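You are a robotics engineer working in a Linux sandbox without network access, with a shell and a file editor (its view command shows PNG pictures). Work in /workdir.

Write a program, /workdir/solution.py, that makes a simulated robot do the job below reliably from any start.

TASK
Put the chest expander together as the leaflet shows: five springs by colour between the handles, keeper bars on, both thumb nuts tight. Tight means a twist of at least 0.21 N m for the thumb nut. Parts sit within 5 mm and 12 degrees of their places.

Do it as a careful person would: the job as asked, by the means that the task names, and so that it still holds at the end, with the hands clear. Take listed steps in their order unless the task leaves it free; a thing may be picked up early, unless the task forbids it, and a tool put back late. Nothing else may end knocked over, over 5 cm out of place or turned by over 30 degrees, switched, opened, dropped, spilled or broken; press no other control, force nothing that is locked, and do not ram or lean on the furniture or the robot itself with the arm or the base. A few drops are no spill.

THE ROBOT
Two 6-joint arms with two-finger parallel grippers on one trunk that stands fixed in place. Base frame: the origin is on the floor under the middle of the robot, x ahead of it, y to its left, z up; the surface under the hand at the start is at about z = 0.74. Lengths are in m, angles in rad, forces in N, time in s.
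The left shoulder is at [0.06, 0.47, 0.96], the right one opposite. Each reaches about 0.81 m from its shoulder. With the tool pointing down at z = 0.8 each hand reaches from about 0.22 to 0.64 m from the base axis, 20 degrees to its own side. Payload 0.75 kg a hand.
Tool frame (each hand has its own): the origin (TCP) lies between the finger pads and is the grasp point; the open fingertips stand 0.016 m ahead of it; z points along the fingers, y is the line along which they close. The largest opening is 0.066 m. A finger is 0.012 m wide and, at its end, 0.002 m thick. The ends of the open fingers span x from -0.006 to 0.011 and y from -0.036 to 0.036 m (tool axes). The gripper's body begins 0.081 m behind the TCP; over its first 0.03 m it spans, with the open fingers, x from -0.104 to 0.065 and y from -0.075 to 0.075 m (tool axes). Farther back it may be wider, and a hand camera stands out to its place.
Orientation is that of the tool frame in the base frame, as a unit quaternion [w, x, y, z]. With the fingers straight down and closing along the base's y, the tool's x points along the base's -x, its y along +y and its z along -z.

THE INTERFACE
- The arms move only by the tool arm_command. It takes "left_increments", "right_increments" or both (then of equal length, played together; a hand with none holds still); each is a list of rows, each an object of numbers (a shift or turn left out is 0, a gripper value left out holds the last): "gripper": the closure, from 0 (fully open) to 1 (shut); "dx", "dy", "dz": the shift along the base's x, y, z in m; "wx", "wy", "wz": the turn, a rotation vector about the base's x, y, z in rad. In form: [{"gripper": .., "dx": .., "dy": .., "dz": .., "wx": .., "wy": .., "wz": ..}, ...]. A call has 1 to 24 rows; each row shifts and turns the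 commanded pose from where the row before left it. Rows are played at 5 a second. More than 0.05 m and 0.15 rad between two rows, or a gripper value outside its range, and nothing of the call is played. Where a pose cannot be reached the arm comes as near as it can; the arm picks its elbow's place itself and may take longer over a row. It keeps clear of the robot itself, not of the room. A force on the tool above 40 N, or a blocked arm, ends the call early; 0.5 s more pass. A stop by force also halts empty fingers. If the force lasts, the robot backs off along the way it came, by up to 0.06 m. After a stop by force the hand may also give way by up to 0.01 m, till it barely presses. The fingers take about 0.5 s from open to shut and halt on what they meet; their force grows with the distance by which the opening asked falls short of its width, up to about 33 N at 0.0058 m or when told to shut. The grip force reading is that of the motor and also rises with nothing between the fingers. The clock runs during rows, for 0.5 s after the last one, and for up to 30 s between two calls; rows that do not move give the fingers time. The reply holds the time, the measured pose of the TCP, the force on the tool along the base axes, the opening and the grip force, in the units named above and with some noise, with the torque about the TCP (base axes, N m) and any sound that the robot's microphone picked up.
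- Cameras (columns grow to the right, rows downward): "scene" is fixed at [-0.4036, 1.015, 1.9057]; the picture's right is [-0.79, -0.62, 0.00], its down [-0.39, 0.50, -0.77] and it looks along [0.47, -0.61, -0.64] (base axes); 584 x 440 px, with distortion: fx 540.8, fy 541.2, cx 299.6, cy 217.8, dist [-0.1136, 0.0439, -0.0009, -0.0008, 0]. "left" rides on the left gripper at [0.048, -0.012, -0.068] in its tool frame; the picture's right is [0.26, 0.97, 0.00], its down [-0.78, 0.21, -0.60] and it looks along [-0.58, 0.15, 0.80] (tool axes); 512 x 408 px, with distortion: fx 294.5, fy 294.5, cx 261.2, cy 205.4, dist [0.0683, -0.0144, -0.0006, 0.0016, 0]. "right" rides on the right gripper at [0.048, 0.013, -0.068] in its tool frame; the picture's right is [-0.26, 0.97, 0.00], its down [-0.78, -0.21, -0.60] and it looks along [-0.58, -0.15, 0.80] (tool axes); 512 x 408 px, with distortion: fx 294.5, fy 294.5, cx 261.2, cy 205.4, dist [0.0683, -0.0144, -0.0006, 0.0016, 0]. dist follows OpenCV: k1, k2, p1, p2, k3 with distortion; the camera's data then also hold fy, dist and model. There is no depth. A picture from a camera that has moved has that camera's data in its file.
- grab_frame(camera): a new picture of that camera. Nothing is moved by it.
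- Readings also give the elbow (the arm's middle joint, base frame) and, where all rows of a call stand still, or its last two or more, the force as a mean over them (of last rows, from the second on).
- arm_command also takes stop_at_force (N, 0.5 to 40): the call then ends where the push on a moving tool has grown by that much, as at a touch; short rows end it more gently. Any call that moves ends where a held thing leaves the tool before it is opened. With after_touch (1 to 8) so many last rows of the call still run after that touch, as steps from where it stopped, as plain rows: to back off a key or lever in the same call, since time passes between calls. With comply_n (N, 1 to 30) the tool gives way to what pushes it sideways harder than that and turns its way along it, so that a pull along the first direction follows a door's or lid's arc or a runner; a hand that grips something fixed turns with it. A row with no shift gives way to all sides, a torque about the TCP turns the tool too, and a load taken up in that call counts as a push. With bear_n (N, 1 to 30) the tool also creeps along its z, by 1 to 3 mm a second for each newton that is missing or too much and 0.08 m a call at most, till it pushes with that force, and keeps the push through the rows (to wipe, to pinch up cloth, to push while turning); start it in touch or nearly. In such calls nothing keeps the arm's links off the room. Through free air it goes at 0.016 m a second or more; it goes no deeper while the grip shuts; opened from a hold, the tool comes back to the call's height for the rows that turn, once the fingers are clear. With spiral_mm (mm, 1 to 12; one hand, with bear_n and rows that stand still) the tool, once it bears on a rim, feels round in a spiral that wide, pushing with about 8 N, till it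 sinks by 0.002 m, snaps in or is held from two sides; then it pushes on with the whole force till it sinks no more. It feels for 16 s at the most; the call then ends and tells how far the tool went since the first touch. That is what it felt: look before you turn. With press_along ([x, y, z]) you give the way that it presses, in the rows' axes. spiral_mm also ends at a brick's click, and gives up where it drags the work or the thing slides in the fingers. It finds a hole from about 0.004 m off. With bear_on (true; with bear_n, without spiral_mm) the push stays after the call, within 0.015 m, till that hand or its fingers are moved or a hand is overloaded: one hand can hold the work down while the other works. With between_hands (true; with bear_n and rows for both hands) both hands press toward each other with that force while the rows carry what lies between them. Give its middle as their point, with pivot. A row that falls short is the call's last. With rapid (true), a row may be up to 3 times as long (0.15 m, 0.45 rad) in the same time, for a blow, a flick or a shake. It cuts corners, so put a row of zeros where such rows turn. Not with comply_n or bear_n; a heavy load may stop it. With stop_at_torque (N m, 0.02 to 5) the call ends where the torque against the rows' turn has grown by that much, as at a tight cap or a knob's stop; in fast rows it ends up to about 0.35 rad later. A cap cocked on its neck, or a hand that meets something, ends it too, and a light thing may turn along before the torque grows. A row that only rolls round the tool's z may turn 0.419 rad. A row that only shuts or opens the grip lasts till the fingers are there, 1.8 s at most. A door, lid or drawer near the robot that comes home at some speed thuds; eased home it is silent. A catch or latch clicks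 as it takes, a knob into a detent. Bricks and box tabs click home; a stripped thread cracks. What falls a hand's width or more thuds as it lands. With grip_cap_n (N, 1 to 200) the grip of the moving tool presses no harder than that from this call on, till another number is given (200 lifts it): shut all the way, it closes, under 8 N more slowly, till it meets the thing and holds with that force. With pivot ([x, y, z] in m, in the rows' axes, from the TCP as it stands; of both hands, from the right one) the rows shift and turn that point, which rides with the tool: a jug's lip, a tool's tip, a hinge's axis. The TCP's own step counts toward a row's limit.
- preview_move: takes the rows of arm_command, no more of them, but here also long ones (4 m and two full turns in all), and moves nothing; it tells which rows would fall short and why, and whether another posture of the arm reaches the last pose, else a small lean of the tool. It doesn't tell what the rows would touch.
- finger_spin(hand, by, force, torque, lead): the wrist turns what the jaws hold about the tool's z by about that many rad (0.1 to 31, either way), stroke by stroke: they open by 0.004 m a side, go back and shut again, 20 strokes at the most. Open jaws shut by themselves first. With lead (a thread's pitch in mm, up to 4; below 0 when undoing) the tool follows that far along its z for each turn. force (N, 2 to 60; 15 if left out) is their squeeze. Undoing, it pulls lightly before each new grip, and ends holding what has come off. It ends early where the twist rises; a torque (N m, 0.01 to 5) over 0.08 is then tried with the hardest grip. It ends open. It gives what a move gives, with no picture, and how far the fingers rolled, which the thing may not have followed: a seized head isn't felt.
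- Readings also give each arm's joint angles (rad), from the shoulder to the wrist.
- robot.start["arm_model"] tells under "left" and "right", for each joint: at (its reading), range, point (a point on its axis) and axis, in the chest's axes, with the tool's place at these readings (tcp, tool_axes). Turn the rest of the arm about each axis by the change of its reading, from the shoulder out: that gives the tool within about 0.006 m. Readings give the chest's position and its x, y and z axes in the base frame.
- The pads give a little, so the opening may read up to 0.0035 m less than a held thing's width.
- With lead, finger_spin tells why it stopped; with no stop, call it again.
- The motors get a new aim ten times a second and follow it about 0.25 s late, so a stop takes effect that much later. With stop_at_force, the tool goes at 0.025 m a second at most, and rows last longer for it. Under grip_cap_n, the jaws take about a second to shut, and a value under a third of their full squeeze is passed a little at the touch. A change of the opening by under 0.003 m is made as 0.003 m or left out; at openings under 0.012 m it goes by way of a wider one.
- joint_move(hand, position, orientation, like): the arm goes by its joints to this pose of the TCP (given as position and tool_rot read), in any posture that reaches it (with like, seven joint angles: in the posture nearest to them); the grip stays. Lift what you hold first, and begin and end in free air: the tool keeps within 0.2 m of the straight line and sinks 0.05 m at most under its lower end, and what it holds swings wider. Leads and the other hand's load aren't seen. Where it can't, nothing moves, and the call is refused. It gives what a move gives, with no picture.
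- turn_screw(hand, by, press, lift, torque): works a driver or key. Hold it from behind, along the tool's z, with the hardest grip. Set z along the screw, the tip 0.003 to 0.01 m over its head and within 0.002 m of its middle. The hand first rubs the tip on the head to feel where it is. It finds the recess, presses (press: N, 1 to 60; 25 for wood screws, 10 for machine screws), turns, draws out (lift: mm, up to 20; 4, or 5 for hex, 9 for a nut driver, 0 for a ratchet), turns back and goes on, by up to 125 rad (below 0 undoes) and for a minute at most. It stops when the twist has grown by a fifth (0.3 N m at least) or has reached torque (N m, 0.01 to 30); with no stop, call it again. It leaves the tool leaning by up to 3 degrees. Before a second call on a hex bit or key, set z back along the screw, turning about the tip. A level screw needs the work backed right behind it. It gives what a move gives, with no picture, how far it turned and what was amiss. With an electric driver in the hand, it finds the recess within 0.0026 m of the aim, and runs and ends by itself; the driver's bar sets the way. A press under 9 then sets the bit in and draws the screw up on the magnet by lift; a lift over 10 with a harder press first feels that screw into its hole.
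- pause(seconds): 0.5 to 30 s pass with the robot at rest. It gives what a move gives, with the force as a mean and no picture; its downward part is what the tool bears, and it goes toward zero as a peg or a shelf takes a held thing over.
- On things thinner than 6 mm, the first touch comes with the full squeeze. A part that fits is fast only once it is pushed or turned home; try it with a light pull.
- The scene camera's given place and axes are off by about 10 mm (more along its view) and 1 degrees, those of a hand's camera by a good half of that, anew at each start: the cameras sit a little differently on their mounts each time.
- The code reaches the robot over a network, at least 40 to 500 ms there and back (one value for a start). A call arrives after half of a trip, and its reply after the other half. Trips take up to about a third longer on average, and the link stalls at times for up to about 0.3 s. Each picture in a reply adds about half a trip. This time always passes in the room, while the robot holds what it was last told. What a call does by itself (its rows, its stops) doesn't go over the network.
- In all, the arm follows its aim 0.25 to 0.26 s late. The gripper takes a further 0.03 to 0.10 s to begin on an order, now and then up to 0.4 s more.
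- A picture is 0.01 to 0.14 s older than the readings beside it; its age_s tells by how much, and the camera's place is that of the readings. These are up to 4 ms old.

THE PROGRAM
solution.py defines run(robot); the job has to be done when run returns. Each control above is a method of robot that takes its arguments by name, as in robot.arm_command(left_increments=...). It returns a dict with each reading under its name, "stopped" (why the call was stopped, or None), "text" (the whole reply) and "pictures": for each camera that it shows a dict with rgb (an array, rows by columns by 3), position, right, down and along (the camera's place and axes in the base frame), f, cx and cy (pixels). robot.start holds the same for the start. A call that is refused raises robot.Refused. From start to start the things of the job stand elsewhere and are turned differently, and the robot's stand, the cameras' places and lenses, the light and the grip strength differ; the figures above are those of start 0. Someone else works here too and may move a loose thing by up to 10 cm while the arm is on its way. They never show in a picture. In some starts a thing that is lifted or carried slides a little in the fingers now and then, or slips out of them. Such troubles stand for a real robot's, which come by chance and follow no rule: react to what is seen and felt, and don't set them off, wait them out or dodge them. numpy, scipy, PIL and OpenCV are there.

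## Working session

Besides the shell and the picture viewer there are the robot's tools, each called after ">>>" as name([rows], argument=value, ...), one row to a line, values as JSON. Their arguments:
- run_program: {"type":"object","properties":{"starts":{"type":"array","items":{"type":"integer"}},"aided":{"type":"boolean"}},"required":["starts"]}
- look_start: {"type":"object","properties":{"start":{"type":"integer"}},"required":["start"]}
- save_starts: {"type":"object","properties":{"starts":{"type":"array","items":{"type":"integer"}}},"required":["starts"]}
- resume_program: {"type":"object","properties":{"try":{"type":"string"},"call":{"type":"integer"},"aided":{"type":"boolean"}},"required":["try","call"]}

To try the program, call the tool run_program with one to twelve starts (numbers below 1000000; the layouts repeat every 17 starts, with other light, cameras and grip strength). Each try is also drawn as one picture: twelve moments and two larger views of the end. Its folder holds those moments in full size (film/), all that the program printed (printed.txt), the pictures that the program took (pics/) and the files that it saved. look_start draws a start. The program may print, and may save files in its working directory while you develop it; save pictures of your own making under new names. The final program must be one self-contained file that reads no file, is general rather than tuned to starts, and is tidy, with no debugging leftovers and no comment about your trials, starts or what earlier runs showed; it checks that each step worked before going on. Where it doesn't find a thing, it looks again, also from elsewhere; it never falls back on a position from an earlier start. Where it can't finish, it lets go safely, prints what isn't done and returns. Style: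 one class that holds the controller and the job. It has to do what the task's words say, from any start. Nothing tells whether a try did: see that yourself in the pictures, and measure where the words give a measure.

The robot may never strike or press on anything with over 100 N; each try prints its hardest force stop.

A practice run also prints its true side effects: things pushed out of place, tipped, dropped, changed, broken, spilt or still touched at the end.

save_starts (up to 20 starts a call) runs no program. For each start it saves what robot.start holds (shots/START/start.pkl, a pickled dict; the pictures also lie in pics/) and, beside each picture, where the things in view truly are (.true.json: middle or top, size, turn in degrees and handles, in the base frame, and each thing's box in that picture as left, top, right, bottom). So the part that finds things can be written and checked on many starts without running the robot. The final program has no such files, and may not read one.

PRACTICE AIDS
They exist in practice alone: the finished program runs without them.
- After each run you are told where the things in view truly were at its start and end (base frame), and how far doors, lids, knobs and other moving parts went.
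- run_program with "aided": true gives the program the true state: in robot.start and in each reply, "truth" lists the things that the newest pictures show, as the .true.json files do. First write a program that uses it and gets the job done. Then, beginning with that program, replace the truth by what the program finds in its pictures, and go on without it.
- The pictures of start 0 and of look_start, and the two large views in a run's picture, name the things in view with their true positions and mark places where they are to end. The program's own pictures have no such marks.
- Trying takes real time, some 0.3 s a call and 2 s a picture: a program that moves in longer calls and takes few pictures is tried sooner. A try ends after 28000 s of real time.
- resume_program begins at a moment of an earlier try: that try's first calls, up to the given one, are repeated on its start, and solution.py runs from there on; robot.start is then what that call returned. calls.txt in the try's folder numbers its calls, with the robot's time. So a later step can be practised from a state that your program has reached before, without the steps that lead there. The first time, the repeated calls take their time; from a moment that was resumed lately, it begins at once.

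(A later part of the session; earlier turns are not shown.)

View /workdir/tmp/m.png

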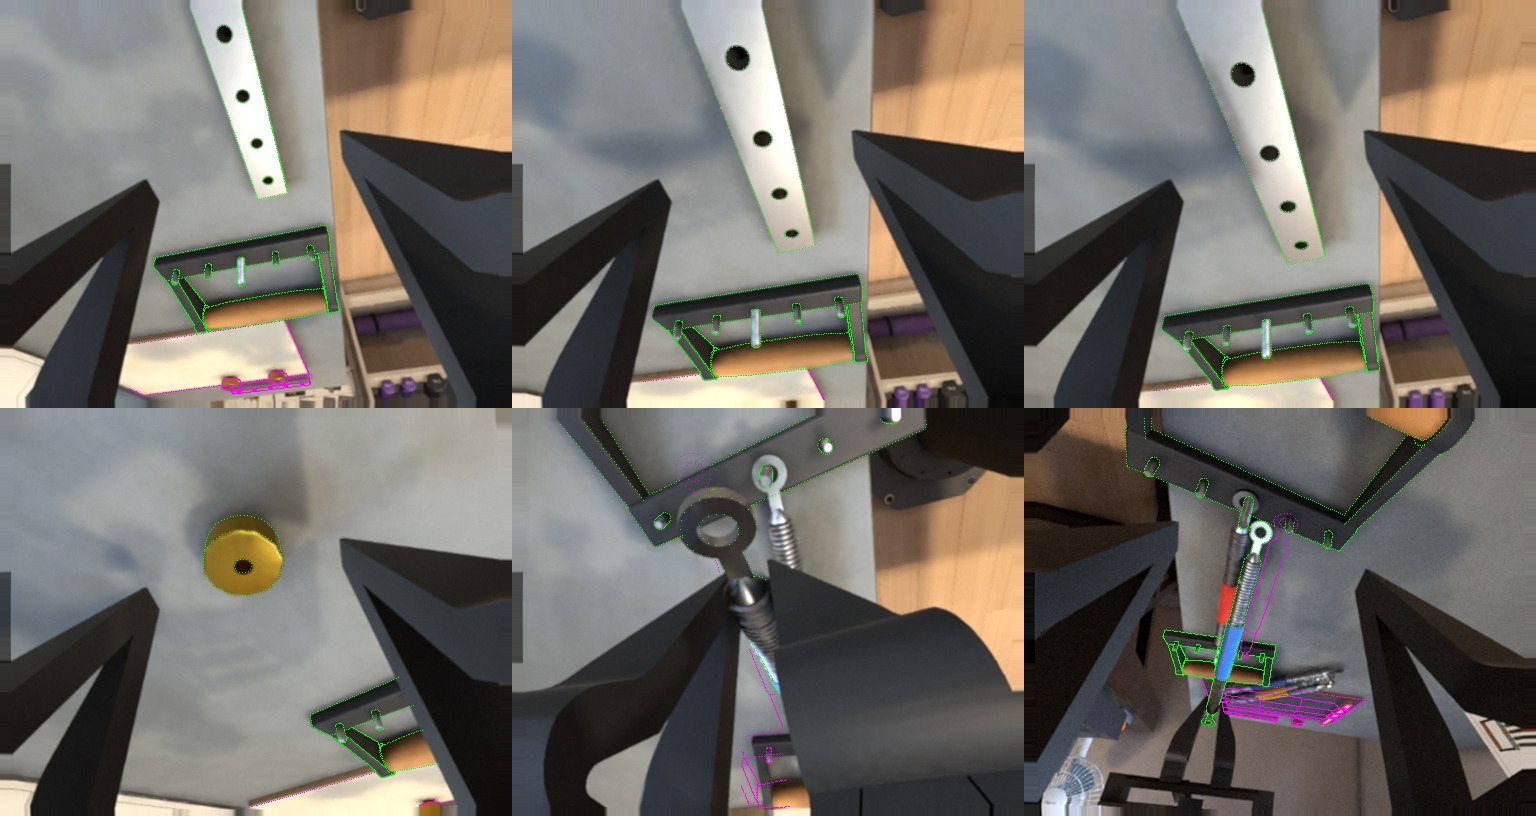

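```bash
cd /workdir && wc -l src/*.py && cat src/a_geom.py
```

```text
   494 src/a_geom.py
   389 src/b_filter.py
   169 src/c_motion.py
   100 src/d_survey.py
   244 src/e_handle.py
   517 src/f_job.py
    11 src/x1.py
     5 src/x10.py
    12 src/x2.py
    17 src/x3.py
     5 src/x4.py
     7 src/x5.py
    38 src/x6.py
    36 src/x7.py
    17 src/x8.py
    20 src/x9.py
    95 src/z_dev.py
  2176 total
"""Assembles the chest expander: two handles, five springs, two keeper bars, two thumb nuts.

The hand cameras fit edge models of the parts. One Kalman filter holds the poses of all parts
together with the errors of both arms, so every picture also calibrates the arm that took it.
Lengths are in metres and angles in radians; the part drawings are in millimetres.
"""
import itertools
from collections import Counter
from functools import partial
from types import SimpleNamespace

import cv2
import numpy as np
from scipy.spatial import ConvexHull
from scipy.spatial.transform import Rotation

TABLE = 0.74                        # height of the table top
BOARD = 0.008                       # thickness of the two boards
JOINTS = [0, 1, 3, 4, 5, 6]         # the readings that belong to real joints
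SENSES = 8                          # edge directions that are told apart
HUES = {"orange": (28, 7), "yellow": (47, 10), "blue": (218, 18), "red": (2, 11)}       # and their spread, in degrees
TINTS = list(HUES) + ["dark", "steel", "pale"]
TIP = np.array([0.004, 0, 0.016])   # the middle between the fingertips in the tool frame
EYES = np.array([(-0.12, 0, 0), (0.12, 0, 0)])          # of a spring
HOLES = np.array([(0, -0.03, 0), (0, 0.03, 0)])         # points that steer a keeper bar
WHOLE = SimpleNamespace(low=np.array([-0.218, -0.072, 0]), high=np.array([0.218, 0.072, 0]))     # the expander
MAP_CORNER, MAP_SIZE, MAP_PITCH = np.array([0.1, -0.9]), (200, 450), 0.004     # the map of the table


# ---------------------------------------------------------------------------------- geometry

def turn(vector):
    return Rotation.from_rotvec(vector).as_matrix()


def frame(position=(0, 0, 0), rotation=(0, 0, 0)):
    """A 4 x 4 pose from a position and a rotation vector or matrix."""
    pose = np.eye(4)
    pose[:3, :3] = rotation if np.ndim(rotation) == 2 else turn(np.array(rotation, float))
    pose[:3, 3] = position
    return pose


def flat(x, y, z, yaw=0.0):
    return frame((x, y, z), (0, 0, yaw))


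def inverse(pose):
    return frame(-pose[:3, :3].T @ pose[:3, 3], pose[:3, :3].T)


def carry(pose, points):
    return np.asarray(points) @ pose[:3, :3].T + pose[:3, 3]


def step(six):
    return frame(six[:3], six[3:])


def twist(pose):
    return np.r_[pose[:3, 3], Rotation.from_matrix(pose[:3, :3]).as_rotvec()]


def adjoint(pose):
    """Carries a small twist (shift, turn) out of the given frame."""
    rotation = pose[:3, :3]
    return np.block([[rotation, np.cross(pose[:3, 3], rotation.T).T], [np.zeros((3, 3)), rotation]])


def yaw_of(pose):
    return np.arctan2(pose[1, 0], pose[0, 0])


def wrap(angle, period=2 * np.pi):
    return (angle + period / 2) % period - period / 2


def spread(*sigmas):
    return np.diag(np.square(sigmas))


# ------------------------------------------------------------------------------- part models

def box(xs, ys, zs, bevel=0.0):
    ranges = np.array([xs, ys, zs], float)
    inner = ranges + [bevel, -bevel]
    return np.array([corner for k in range(3) for corner in itertools.product(
        *[ranges[i] if i == k else inner[i] for i in range(3)])])


def lathe(axis, centre, profile, sides=24):
    """Rings about a coordinate axis, given as (place along it, radius)."""
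    angle = np.arange(sides) * 2 * np.pi / sides
    rings = [np.c_[np.full(sides, at), radius * np.cos(angle), radius * np.sin(angle)] for at, radius in profile]
    return np.roll(np.vstack(rings), axis, axis=1) + centre


def shape(solids, rims=(), tints=(), length=None, spacing=1.5, crease=60, period=np.pi):
    """Samples the edges of convex solids and the rims of holes. Tints are coloured spots on top;
    the period is the turn after which the thing looks alike, 0 for a round one."""
    edges, planes = [], []
    for corners in solids:
        corners = np.unique(corners, axis=0) * 1e-3
        hull = ConvexHull(corners)
        normals = hull.equations[:, :3]
        planes.append(np.unique(hull.equations.round(6), axis=0))
        for i, k in np.argwhere(hull.neighbors > np.arange(len(normals))[:, None]):
            first, second = normals[i], normals[hull.neighbors[i, k]]
            if first @ second < 0.9998:
                edges.append((*corners[np.delete(hull.simplices[i], k)], first, second, first + second,
                              first @ second < np.cos(np.radians(crease))))
    for ring in rims:
        ring, up = ring * 1e-3, np.cross(ring[1] - ring[0], ring[2] - ring[1])
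        edges += [(a, b, up, up, ring.mean(0) - a, True) for a, b in zip(ring, np.roll(ring, 1, axis=0))]
    samples = []
    for a, b, *rest in edges:
        count = max(1, round(np.linalg.norm(b - a) * 1e3 / spacing))
        samples += [(a + (b - a) * (k + 0.5) / count, (b - a) / count, *rest) for k in range(count)]
    points, runs, first, second, outward, sharp = map(np.array, zip(*samples))
    weights = np.ones(len(points))
    if length is not None:
        weights[np.abs(runs[:, length]) < 0.95 * np.linalg.norm(runs, axis=1)] = 2.5
    spots = [(*spot, TINTS.index(tint)) for tint, places in tints for spot in places]
    spots = np.array(spots, float).reshape(-1, 4)
    return SimpleNamespace(points=points, runs=runs, first=first, second=second, outward=outward, sharp=sharp,
                           weights=weights, trust=weights, planes=planes, period=period, angle=0, low=points.min(0),
                           high=points.max(0), spots=spots[:, :3] * 1e-3, tints=spots[:, 3].astype(int))


def handle_shape(barred=False):
    """Origin under the stud, x toward the springs, y along the bar; with or without its keeper bar."""
    solids = [box((-11.6, 11.6), (-71.7, 71.7), (0, 10), 0.8),
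              lathe(1, (-85.15, 0, 13.25), [(-60.9, 10.5), (-35, 12.55), (0, 12.87), (35, 12.55), (60.9, 10.5)]),
              lathe(2, (0, 0, 0), [(10, 2.9), (32, 2.9), (33, 2.1)], 16)]
    if barred:
        solids.append(box((-10, 10), (-70, 70), (12.5, 21.5)))
    else:
        solids += [lathe(2, (0, y, 0), [(10, 2.6), (20.3, 2.6), (21.8, 1.7)], 16) for y in (-56, -28, 28, 56)]
    holes = [lathe(2, (0, y, 0), [(21.5, 3.32)], 16) for y in (-56, -28, 28, 56) if barred]
    for side in (1, -1):
        solids.append(lathe(1, (-85.15, 0, 13.25), [(side * 60.9, 12.73), (side * 71, 12.73)]))
        solids.append(np.array([(x, side * y, z) for y in (61.4, 70.6)
                                for x, z in ((-10.6, 0.5), (-10.6, 9.67), (-77, 22.35), (-77, 1))]))
    dark = [(-7, y, 10.1) for y in range(-60, 61, 20)] + [(x, y, 9 - x / 5) for x in (-30, -60) for y in (-66, 66)]
    steel = [(x, y, 21.5) for x in (-5, 5) for y in range(-42, 43, 28) if barred]
    orange = [(-85, y, 26.2) for y in range(-50, 51, 10)]
    model = shape(solids, holes, [("orange", orange), ("dark", dark), ("steel", steel)], period=2 * np.pi)
    if barred:
        model.trust = np.where((model.points[:, 2] > 0.012) & (model.points[:, 0] > -0.0102), 0.15, 1)     # it has play
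    return model


def spring_shape(colour):
    """Origin in the middle, x along the spring, the eyes level."""
    solids, rims = [lathe(0, (0, 0, 0), [(-35, 7.5), (35, 7.5)])], []
    for end in (1, -1):
        solids += [lathe(0, (0, 0, 0), [(end * 35, 6.43), (end * 96.35, 6.43), (end * 103.4, 2.6)]),
                   lathe(2, (end * 120, 0, 0), [(-1.25, 8), (1.25, 8)]),
                   box(sorted((end * 103.4, end * 112.6)), (-3.1, 3.1), (-1.25, 1.25))]
        rims.append(lathe(2, (end * 120, 0, 0), [(1.25, 4.2)], 16))
    model = shape(solids, rims, [(colour, [(x, 0, 7.5) for x in range(-30, 31, 6)])], length=0)
    x, y, z = np.abs(model.points.T) * 1e3
    model.weights[(x > 35.1) & (x < 103.5)] = 0.15                          # the ribbed coils have no clear outline
    model.weights[(x > 103.5) & (model.points[:, 2] < 1e-3)] = 0            # only the eyes' upper faces stand out
    model.weights[(x > 103.3) & (x < 113) & (y < 3)] = 0                    # no seams where the solids meet
    model.weights[(x > 34.9) & (x < 35.1) & (np.hypot(y, z) < 7)] = 0
    return model


def keeper_shape():
    """Origin under the middle hole, y along the bar."""
    holes = [lathe(2, (0, y, 0), [(9, 3.32)], 16) for y in range(-56, 57, 28)]
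    steel = [(x, y, 9) for x in (-5, 5) for y in range(-42, 43, 28)]
    return shape([box((-10, 10), (-70, 70), (0, 9))], holes, [("steel", steel)], length=1)


def nut_shape(angle):
    """A nut that rests with its top tipped so far toward x. Origin on the ground under the middle of its disc."""
    def rings(profile, sides):
        return lathe(2, (0, 0, -10), profile, sides) @ turn((0, angle, 0)).T

    solids = [rings([(3.5, 7.5), (5, 13.64), (14.8, 13.64)], 36), rings([(0, 7.5), (3.5, 7.5)], 24)]
    middle = np.array([0, 0, -np.vstack(solids)[:, 2].min()])
    holes = [rings([(14.8, 2.96)], 16) + middle, rings([(0, 2.96)], 16)[::-1] + middle]
    face = rings([(14.8, 9) if angle < 1 else (4.2, 10.6) if angle > 2 else (10, 13.64)], 8)
    model = shape([solid + middle for solid in solids], holes, [("yellow", face[face[:, 2] > 0.1] + middle)],
                  period=2 * np.pi * (np.sin(angle) > 0.1))
    model.angle, model.middle = angle, middle[2]
    radius = np.linalg.norm(np.cross(model.points * 1e3 - middle, (np.sin(angle), 0, np.cos(angle))), axis=1)
    model.weights = np.select([radius < 4, radius < 13], [5, 0.3], 1)       # its hole tells which way up it is
    return model


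def board_shape(tint, rails):
    """Origin under the middle, x along the long side."""
    bare = [(x, y, 8) for x in (-80, -40, 0, 40, 80) for y in (-63, -21, 21, 63)]
    if not rails:
        bare = [(x, y, 8) for x in (-138, -70, 0, 70, 138) for y in (-98, 0, 98) if abs(x) > 100 or y]
    solids = [box((-145, 145), (-105, 105), (0, 8))] + [box((x - 6, x + 6), (-99, 99), (7, 18)) for x in rails]
    model = shape(solids, tints=[(tint, bare)], spacing=3)
    model.weights *= np.isin(np.round(model.points[:, 2] * 1e3, 2), (8, 18))        # only the upper edges stand out
    return model


def finger_solids(width):
    """The tapering ends of both fingers in the tool frame."""
    section = [(8.87, 0, 1.7, 16), (-1.12, 0, 1.7, 16), (16.3, 3.83, 18.7, -22), (-28.7, 7.66, 35.7, -60)]
    return [np.array([(x, side * (width * 500 + y), z) for x, *ys, z in section for y in ys]) for side in (1, -1)]


def finger_shape(width):
    """Only the outline that stands out against the background."""
    dark = [(x, side * (width * 500 + y), z) for side in (1, -1) for x, y, z in ((4, 0, 12), (12, 4, 0), (-4, 1, 4))]
    model = shape(finger_solids(width), tints=[("dark", dark)], crease=179)
    x, y, z = model.points.T
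    inner = (x < -0.002) & (np.abs(y) < width / 2 + 0.006) & (z > -0.04)
    model.weights *= (z > -0.016) | inner
    return model


def hand_shape(width):
    """All of a gripper that may hide something."""
    sections = ((-14, 16, 3.5, 19, -19), (-22, 29, 5, 27, -33), (-30, 34, 7, 34, -50), (-40, 34, 9, 42, -80))
    roots = [np.array([(x, side * (width * 500 + y), z) for *xy, z in sections for x in xy[:2] for y in xy[2:]])
             for side in (1, -1)]
    return shape(finger_solids(width) + roots + [box((-104, 65), (-75, 75), (-200, -81))], spacing=50)


def hidden(model, eye, points, grow=-1.5e-4):
    """Which points the model hides from the eye; all in the model's frame."""
    hit = np.zeros(len(points), bool)
    for planes in model.planes:
        room = grow - planes[:, :3] @ eye - planes[:, 3]
        rate = (points - eye) @ planes[:, :3].T
        share = room / np.where(np.abs(rate) < 1e-12, 1e-12, rate)
        hit |= np.where(rate < 0, share, 0).max(1) < np.minimum(np.where(rate >= 0, share, 1).min(1), 1)
    return hit


def outline(model, eye):
    """The samples on the silhouette and on the creases that face the eye."""
    sight = eye - model.points
    first, second = (model.first * sight).sum(1) > 0, (model.second * sight).sum(1) > 0
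    return np.flatnonzero(((first != second) | (first & model.sharp)) & (model.weights > 0))


# ---------------------------------------------------------------------------------- pictures

def white_balance(image):
    """The gain for each colour that makes the picture's greyish parts, mostly the table, a middle grey."""
    value = image.max(2)
    grey = (np.ptp(image, axis=2) < 0.3 * value) & (value > 0.45 * np.percentile(value, 70))
    return 125 / np.median(image[grey], axis=0)


def prepare(image, valid, gains):
    """The gradients of a balanced picture and its cues: one map for each edge direction and each tint."""
    smooth = cv2.GaussianBlur(image, (0, 0), 0.7)
    gx, gy = cv2.Scharr(smooth, -1, 1, 0) / 32, cv2.Scharr(smooth, -1, 0, 1) / 32
    xx, xy, yy = (np.einsum("ijk,ijk->ij", a, b) for a, b in ((gx, gx), (gx, gy), (gy, gy)))
    energy = xx + yy + 1e-6
    grain = float(np.sqrt(np.median(energy[valid]))) if valid.any() else 1.0
    strength = energy / (energy + (5 + 2 * grain) ** 2)
    cos, sin = (xx - yy) / energy, 2 * xy / energy
    cues = [strength * np.maximum(cos * float(np.cos(a)) + sin * float(np.sin(a)), 0) ** 2
            for a in np.arange(SENSES) * 2 * np.pi / SENSES]
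    hue, saturation, value = cv2.split(cv2.cvtColor(smooth.clip(0) / 255, cv2.COLOR_RGB2HSV))
    glare = np.clip(((smooth / gains).max(2) - 242) / 10, 0, 1)             # overexposure shifts and pales a colour
    vivid = np.clip((saturation - 0.38) / 0.1 + glare, 0, 1) * np.clip((value - 0.08) / 0.1, 0, 1)
    cues += [vivid * np.exp(-0.5 * (wrap(hue - middle, 360) / (width * (1 + glare))) ** 2) for middle, width in HUES.values()]
    cues += [np.clip(margin / 0.1, 0, 1) for margin in (
        0.47 - value, np.minimum(value - 0.25, 0.5 - saturation), np.minimum(value - 0.48, 0.45 - saturation))]
    return SimpleNamespace(image=image, valid=valid, gx=gx, gy=gy, grain=grain, cues=np.array(cues), blurred={})


def blurred_cues(view, sigma):
    """The cues, widened so that a near miss still scores; what is out of sight counts little."""
    if sigma not in view.blurred:
        maps = np.array([cv2.GaussianBlur(cue, (0, 0), sigma) for cue in view.cues * view.valid])
        maps[:SENSES] = np.minimum(maps[:SENSES] * max(1.0, 0.7 * sigma), 1)
        maps[:, ~view.valid] = 0.25
        view.blurred[sigma] = maps
    return view.blurred[sigma]


def project(view, points):
    return points[..., :2] / np.maximum(points[..., 2:], 1e-3) * view.lens[0, 0] + view.lens[:2, 2]


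def pixels(view, points):
    """Rows and columns of points in the camera's frame, kept within the picture."""
    places = np.rint(project(view, points)).astype(int).clip(0, np.array(view.valid.shape[::-1]) - 1)
    return places[..., 1], places[..., 0]


def image_edges(view, model, pose, chosen):
    """Camera points, pixel places, pixel normals and pixel lengths of the chosen samples."""
    points = carry(pose, model.points[chosen])
    places = project(view, points)
    runs = project(view, points + model.runs[chosen] @ pose[:3, :3].T) - places
    lengths = np.linalg.norm(runs, axis=1) + 1e-9
    return points, places, np.c_[-runs[:, 1], runs[:, 0]] / lengths[:, None], lengths


def sense_of(normals):
    return np.rint(np.arctan2(normals[:, 1], normals[:, 0]) / np.pi * SENSES).astype(int) % SENSES


def edge_rates(view, pose, points, normals):
    """Pixels that each edge moves along its normal for a small twist of the model."""
    depth = points[:, 2]
    rates = np.c_[normals, -(normals * points[:, :2]).sum(1) / depth] * (view.lens[0, 0] / depth)[:, None]
    rates = rates @ pose[:3, :3]
    return np.c_[rates, np.cross(carry(inverse(pose), points), rates)]


def nearest_edges(view, places, normals, reach):
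    """Offset and strength of the likeliest edge along each normal."""
    along = np.arange(-reach - 1, reach + 1.01, 0.5)
    grid = (places[:, None] + along[None, :, None] * normals[:, None]).astype(np.float32)
    gx, gy = (cv2.remap(g, grid[..., 0], grid[..., 1], cv2.INTER_CUBIC) for g in (view.gx, view.gy))
    nx, ny = normals.T[:, :, None, None]
    across, aside = np.linalg.norm(gx * nx + gy * ny, axis=2), np.linalg.norm(gy * nx - gx * ny, axis=2)
    before, here, after = across[:, :-2], across[:, 1:-1], across[:, 2:]
    peak = (here >= before) & (here > after) & (here > 1.5 * aside[:, 1:-1]) & (here > 1 + 1.5 * view.grain)
    offsets = along[1:-1] + 0.25 * (before - after) / np.minimum(before - 2 * here + after, -1e-6)
    strengths = peak * here / (here + 8)
    best = (strengths * np.exp(-0.5 * np.minimum(offsets / (0.6 * reach), 30) ** 2)).argmax(1)
    rows = np.arange(len(places))
    return np.where(peak[rows, best], offsets[rows, best], 0), strengths[rows, best]


def search(view, model, pose, doubt, chosen, spots, random):
    """The pose near the expected one that best matches the cues, by sampling ever more narrowly."""
    points, _, normals, lengths = image_edges(view, model, pose, chosen)
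    rates = edge_rates(view, pose, points, normals)
    blur = np.sqrt(np.mean(((rates @ doubt) * rates).sum(1)))
    if blur < 0.8:
        return pose
    share = lengths * model.weights[chosen]
    picked = np.searchsorted(np.cumsum(share) / share.sum(), (np.arange(120) + 0.5) / 120)
    probes = np.vstack([model.points[chosen[picked]], model.spots[spots]]).astype(np.float32)
    layers = np.r_[sense_of(normals[picked]), SENSES + model.tints[spots]]
    weights = np.r_[np.full(120, 1 / 120), np.full(len(spots), 0.4 / max(len(model.spots), 1))]
    values, axes = np.linalg.eigh(doubt)
    root = axes * np.sqrt(values.clip(0))
    count = int(np.clip(150 * blur, 300, 2500))
    best, scale = np.zeros((1, 6)), 1.2
    while blur * scale > 0.6:
        tries = np.vstack([best, best[random.integers(len(best), size=count)] + scale * random.normal(size=(count, 6))])
        moves = tries @ root.T
        rotations = (pose[:3, :3] @ turn(moves[:, 3:])).astype(np.float32)
        moved = probes @ rotations.transpose(0, 2, 1) + carry(pose, moves[:, :3]).astype(np.float32)[:, None]
        cues = blurred_cues(view, 1 if blur * scale < 4 else 2.5 if blur * scale < 12 else 5)
        scores = cues[(layers, *pixels(view, moved))] @ weights - 0.004 * np.square(tries).sum(1)
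        best, scale = tries[np.argsort(-scores)[:max(6, count // 40)]], scale * 0.6
    return pose @ step(root @ best[0])


def refine(view, model, pose, expected, doubt, chosen):
    """Fits the samples to the nearest edges. Gives the pose, what the picture tells of it, and the support."""
    prior = np.zeros((7, 7))
    prior[:6, :6], prior[6, 6] = np.linalg.inv(doubt + 1e-12 * np.eye(6)), 1 / 0.3 ** 2
    swell = 0.0
    for reach in (4, 3, 3, 2, 2, 1.5, 1.5):
        points, places, normals, lengths = image_edges(view, model, pose, chosen)
        rates = edge_rates(view, pose, points, normals)
        rates = np.c_[rates, np.sign((rates[:, :3] * model.outward[chosen]).sum(1))]
        offsets, strengths = nearest_edges(view, places + swell * rates[:, 6:] * normals, normals, reach)
        weights = strengths * np.minimum(lengths / 3, 1) * np.minimum(model.trust[chosen], 1)
        weights /= (1 + (offsets / (0.5 * reach)) ** 2) ** 2 * 0.5 ** 2
        info, pull = rates.T @ (rates * weights[:, None]), rates.T @ (weights * offsets)
        change = np.linalg.solve(info + prior, pull + prior @ np.r_[twist(inverse(pose) @ expected), -swell])
        pose, swell, pull = pose @ step(change[:6]), swell + change[6], pull - info @ change
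    # All outlines may look a little too wide or too narrow; that freedom is taken out of the result.
    link = info[:6, 6] / (info[6, 6] + prior[6, 6])
    pull = pull[:6] - link * (pull[6] - prior[6, 6] * swell)
    info = info[:6, :6] - np.outer(link, info[6, :6])
    middle = np.average(points, axis=0, weights=lengths)
    lever = adjoint(frame(carry(inverse(pose), middle)))
    floor = lever @ spread(*[1e-4 + 5e-4 * middle[2]] * 3, *[0.002] * 3) @ lever.T
    soften = np.linalg.inv(np.eye(6) + info @ floor)
    near = np.maximum(1.0, 3.5e-4 * view.lens[0, 0] / points[:, 2])
    matched = (strengths > 0) & (np.abs(offsets) < near)
    likeness, trusted = (np.average(matched, weights=lengths * w[chosen]) for w in (model.weights, model.trust))
    return SimpleNamespace(pose=pose, info=soften @ info, pull=soften @ pull, likeness=likeness, support=max(likeness, trusted))


def from_above(view, camera, height, corner, size, pitch):
    """The picture as a map of a level plane: columns along x and rows along y from the corner."""
    plane = inverse(camera) @ np.array([[pitch, 0, corner[0]], [0, pitch, corner[1]], [0, 0, height], [0, 0, 1]])
    warp = dict(M=view.lens @ plane[:3], dsize=size, flags=cv2.INTER_LINEAR | cv2.WARP_INVERSE_MAP)
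    ahead = np.add.outer(np.arange(size[1]) * plane[2, 1], np.arange(size[0]) * plane[2, 0]) + plane[2, 2] > 0.02
    return cv2.warpPerspective(view.image, borderMode=cv2.BORDER_REPLICATE, **warp), \
        (cv2.warpPerspective(view.valid.astype(np.float32), **warp) > 0.99) & ahead


def match(cues, model, pitch):
    """Best score and heading of the model's top view at every place of a map of cues."""
    chosen = outline(model, np.array([1e-3, 1e-3, 10.0]))
    chosen = chosen[~hidden(model, np.array([1e-3, 1e-3, 10.0]), model.points[chosen])]
    share = np.linalg.norm(model.runs[chosen, :2], axis=1) * model.weights[chosen]
    chosen = chosen[np.searchsorted(np.cumsum(share) / share.sum(), (np.arange(60) + 0.5) / 60)]
    probes = np.vstack([model.points[chosen], model.spots])
    weights = np.r_[np.full(60, 1 / 60), np.full(len(model.spots), 0.6 / len(model.spots))].astype(np.float32)
    pad = int(np.linalg.norm(probes, axis=1).max() / pitch) + 2
    rows, columns = cues.shape[1:]
    padded = np.pad(cues, ((0, 0), (pad, pad), (pad, pad)), constant_values=0.25)
    best, heading = np.zeros((2, rows, columns), np.float32)
    for yaw in np.arange(0, max(model.period, 0.01), np.radians(4)):
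        rotation = turn((0, 0, yaw))
        runs = model.runs[chosen] @ rotation.T
        layers = np.r_[sense_of(np.c_[-runs[:, 1], runs[:, 0]]), SENSES + model.tints]
        total = np.zeros((rows, columns), np.float32)
        for layer, weight, (x, y, _) in zip(layers, weights, np.rint(probes @ rotation.T / pitch).astype(int) + pad):
            total += weight * padded[layer, y:y + rows, x:x + columns]
        heading[total > best] = yaw
        best = np.maximum(best, total)
    return best, heading


# -------------------------------------------------------------------------------- kinematics

def chain(arm, joints):
    """The tool's pose at these joint angles, and the twist that each joint gives it."""
    pose, pivots, axes = np.eye(4), [], []
    for point, axis, rotation in zip(arm.points, arm.axes, turn(arm.axes * (joints - arm.zero)[:, None])):
        pivots.append(carry(pose, point))
        axes.append(pose[:3, :3] @ axis)
        pose = pose @ frame(point - rotation @ point, rotation)
    return pose @ arm.home, np.hstack([np.cross(pivots, axes), axes]).T


def solve(arm, goal, joints):
    """The joint angles near the given ones that put the tool at the goal, or None."""
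    for _ in range(40):
        pose, twists = chain(arm, joints)
        gap, rates = twist(inverse(pose) @ goal), adjoint(inverse(pose)) @ twists
        if np.abs(gap).max() < 1e-5:
            return joints
        change = np.linalg.solve(rates.T @ rates + 1e-6 * np.eye(6), rates.T @ gap)
        joints = joints + change * min(1, 0.4 / np.abs(change).max())
        joints[2] = max(joints[2], 0.25)
    return None


def downward(position, yaw, tilt=0.0, lean=0.0):
    """A tool pose with the fingers down and its x along the heading. They tilt toward its -x and lean sideways."""
    return flat(*position, yaw) @ frame(rotation=(np.pi + lean, 0, 0)) @ frame(rotation=(0, -tilt, 0))


def strain(arm, poses):
    """A quick measure of how hard these tool poses are for an arm, there and somewhat higher; infinite if too hard."""
    wrist = poses[..., :3, 3] - 0.2 * poses[..., :3, 2] - arm.points[1] - arm.shift
    radius = np.hypot(wrist[..., 0], wrist[..., 1])
    stretch = np.hypot(radius, np.maximum(np.abs(wrist[..., 2]), np.abs(wrist[..., 2] + 0.08)))
    roll = np.abs(wrap(np.arctan2(poses[..., 1, 0], poses[..., 0, 0]) - np.arctan2(wrist[..., 1], wrist[..., 0]) + np.pi))
    cost = np.maximum(stretch - 0.56, 0) * 8 + np.maximum(0.3 - radius, 0) * 5 + 0.02 * roll ** 2
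    return np.where((stretch < 0.596) & (radius > 0.2) & (roll < 2.75), cost, np.inf)


def holds(places, leans=(0,), tilts=(0, 0.17, 0.32, 0.45, -0.17, -0.32)):
    """Tool poses in a part's frame. A place is (middle of the fingertips, heading, width, cost, is it round)."""
    found = []
    for place, tilt, lean in itertools.product(places, tilts, leans):
        tip, yaw, width, cost, is_round = place
        tip = np.array(tip) * 1e-3 + (0, 0, 0.004 * abs(tilt) + 0.002 * abs(lean))
        found.append(SimpleNamespace(pose=downward(tip, yaw, tilt, lean) @ frame(-TIP), width=width * 1e-3,
                                     tilt=tilt, lean=lean, round=is_round,
                                     cost=cost + abs(tilt) * (1.5 if tilt < 0 else 1) + 4 * abs(lean)))
    return found


def inside(model, points, grow):
    return any(((points @ planes[:, :3].T + planes[:, 3]).max(1) < grow).any() for planes in model.planes)


def raised(pose, height):
    return frame((0, 0, height)) @ pose


class Expander:
    """The controller and the job."""

    PLAY = np.array([1.2, 1.2, 1.5, 2.0, 2.0, 2.5]) * 1e-3     # slack between a motor and its link
    BAND = np.array([5, 13, 9.5, 3, 2, 3]) * 1e-3              # first guess of how far each joint trails its aim
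    SAG = np.array([0, -12, -6, 0, -6, 0]) * 1e-3               # and of how far it hangs off its aim
    OPEN = 0.066
    NUT = np.array([0.0025, 0, 0.021])                          # the foot of a nut that is turned, in the tool frame
    TWIST = 0.21                                                # N m that make a nut tight
    STIFFNESS = 25.0                                            # of the wrist's roll, in N m for a radian
    SPARE = 0.0007                                              # the skew that tightening the second nut takes back
    CLEAR = TABLE + 0.1                                         # the TCP's least height on the way
```

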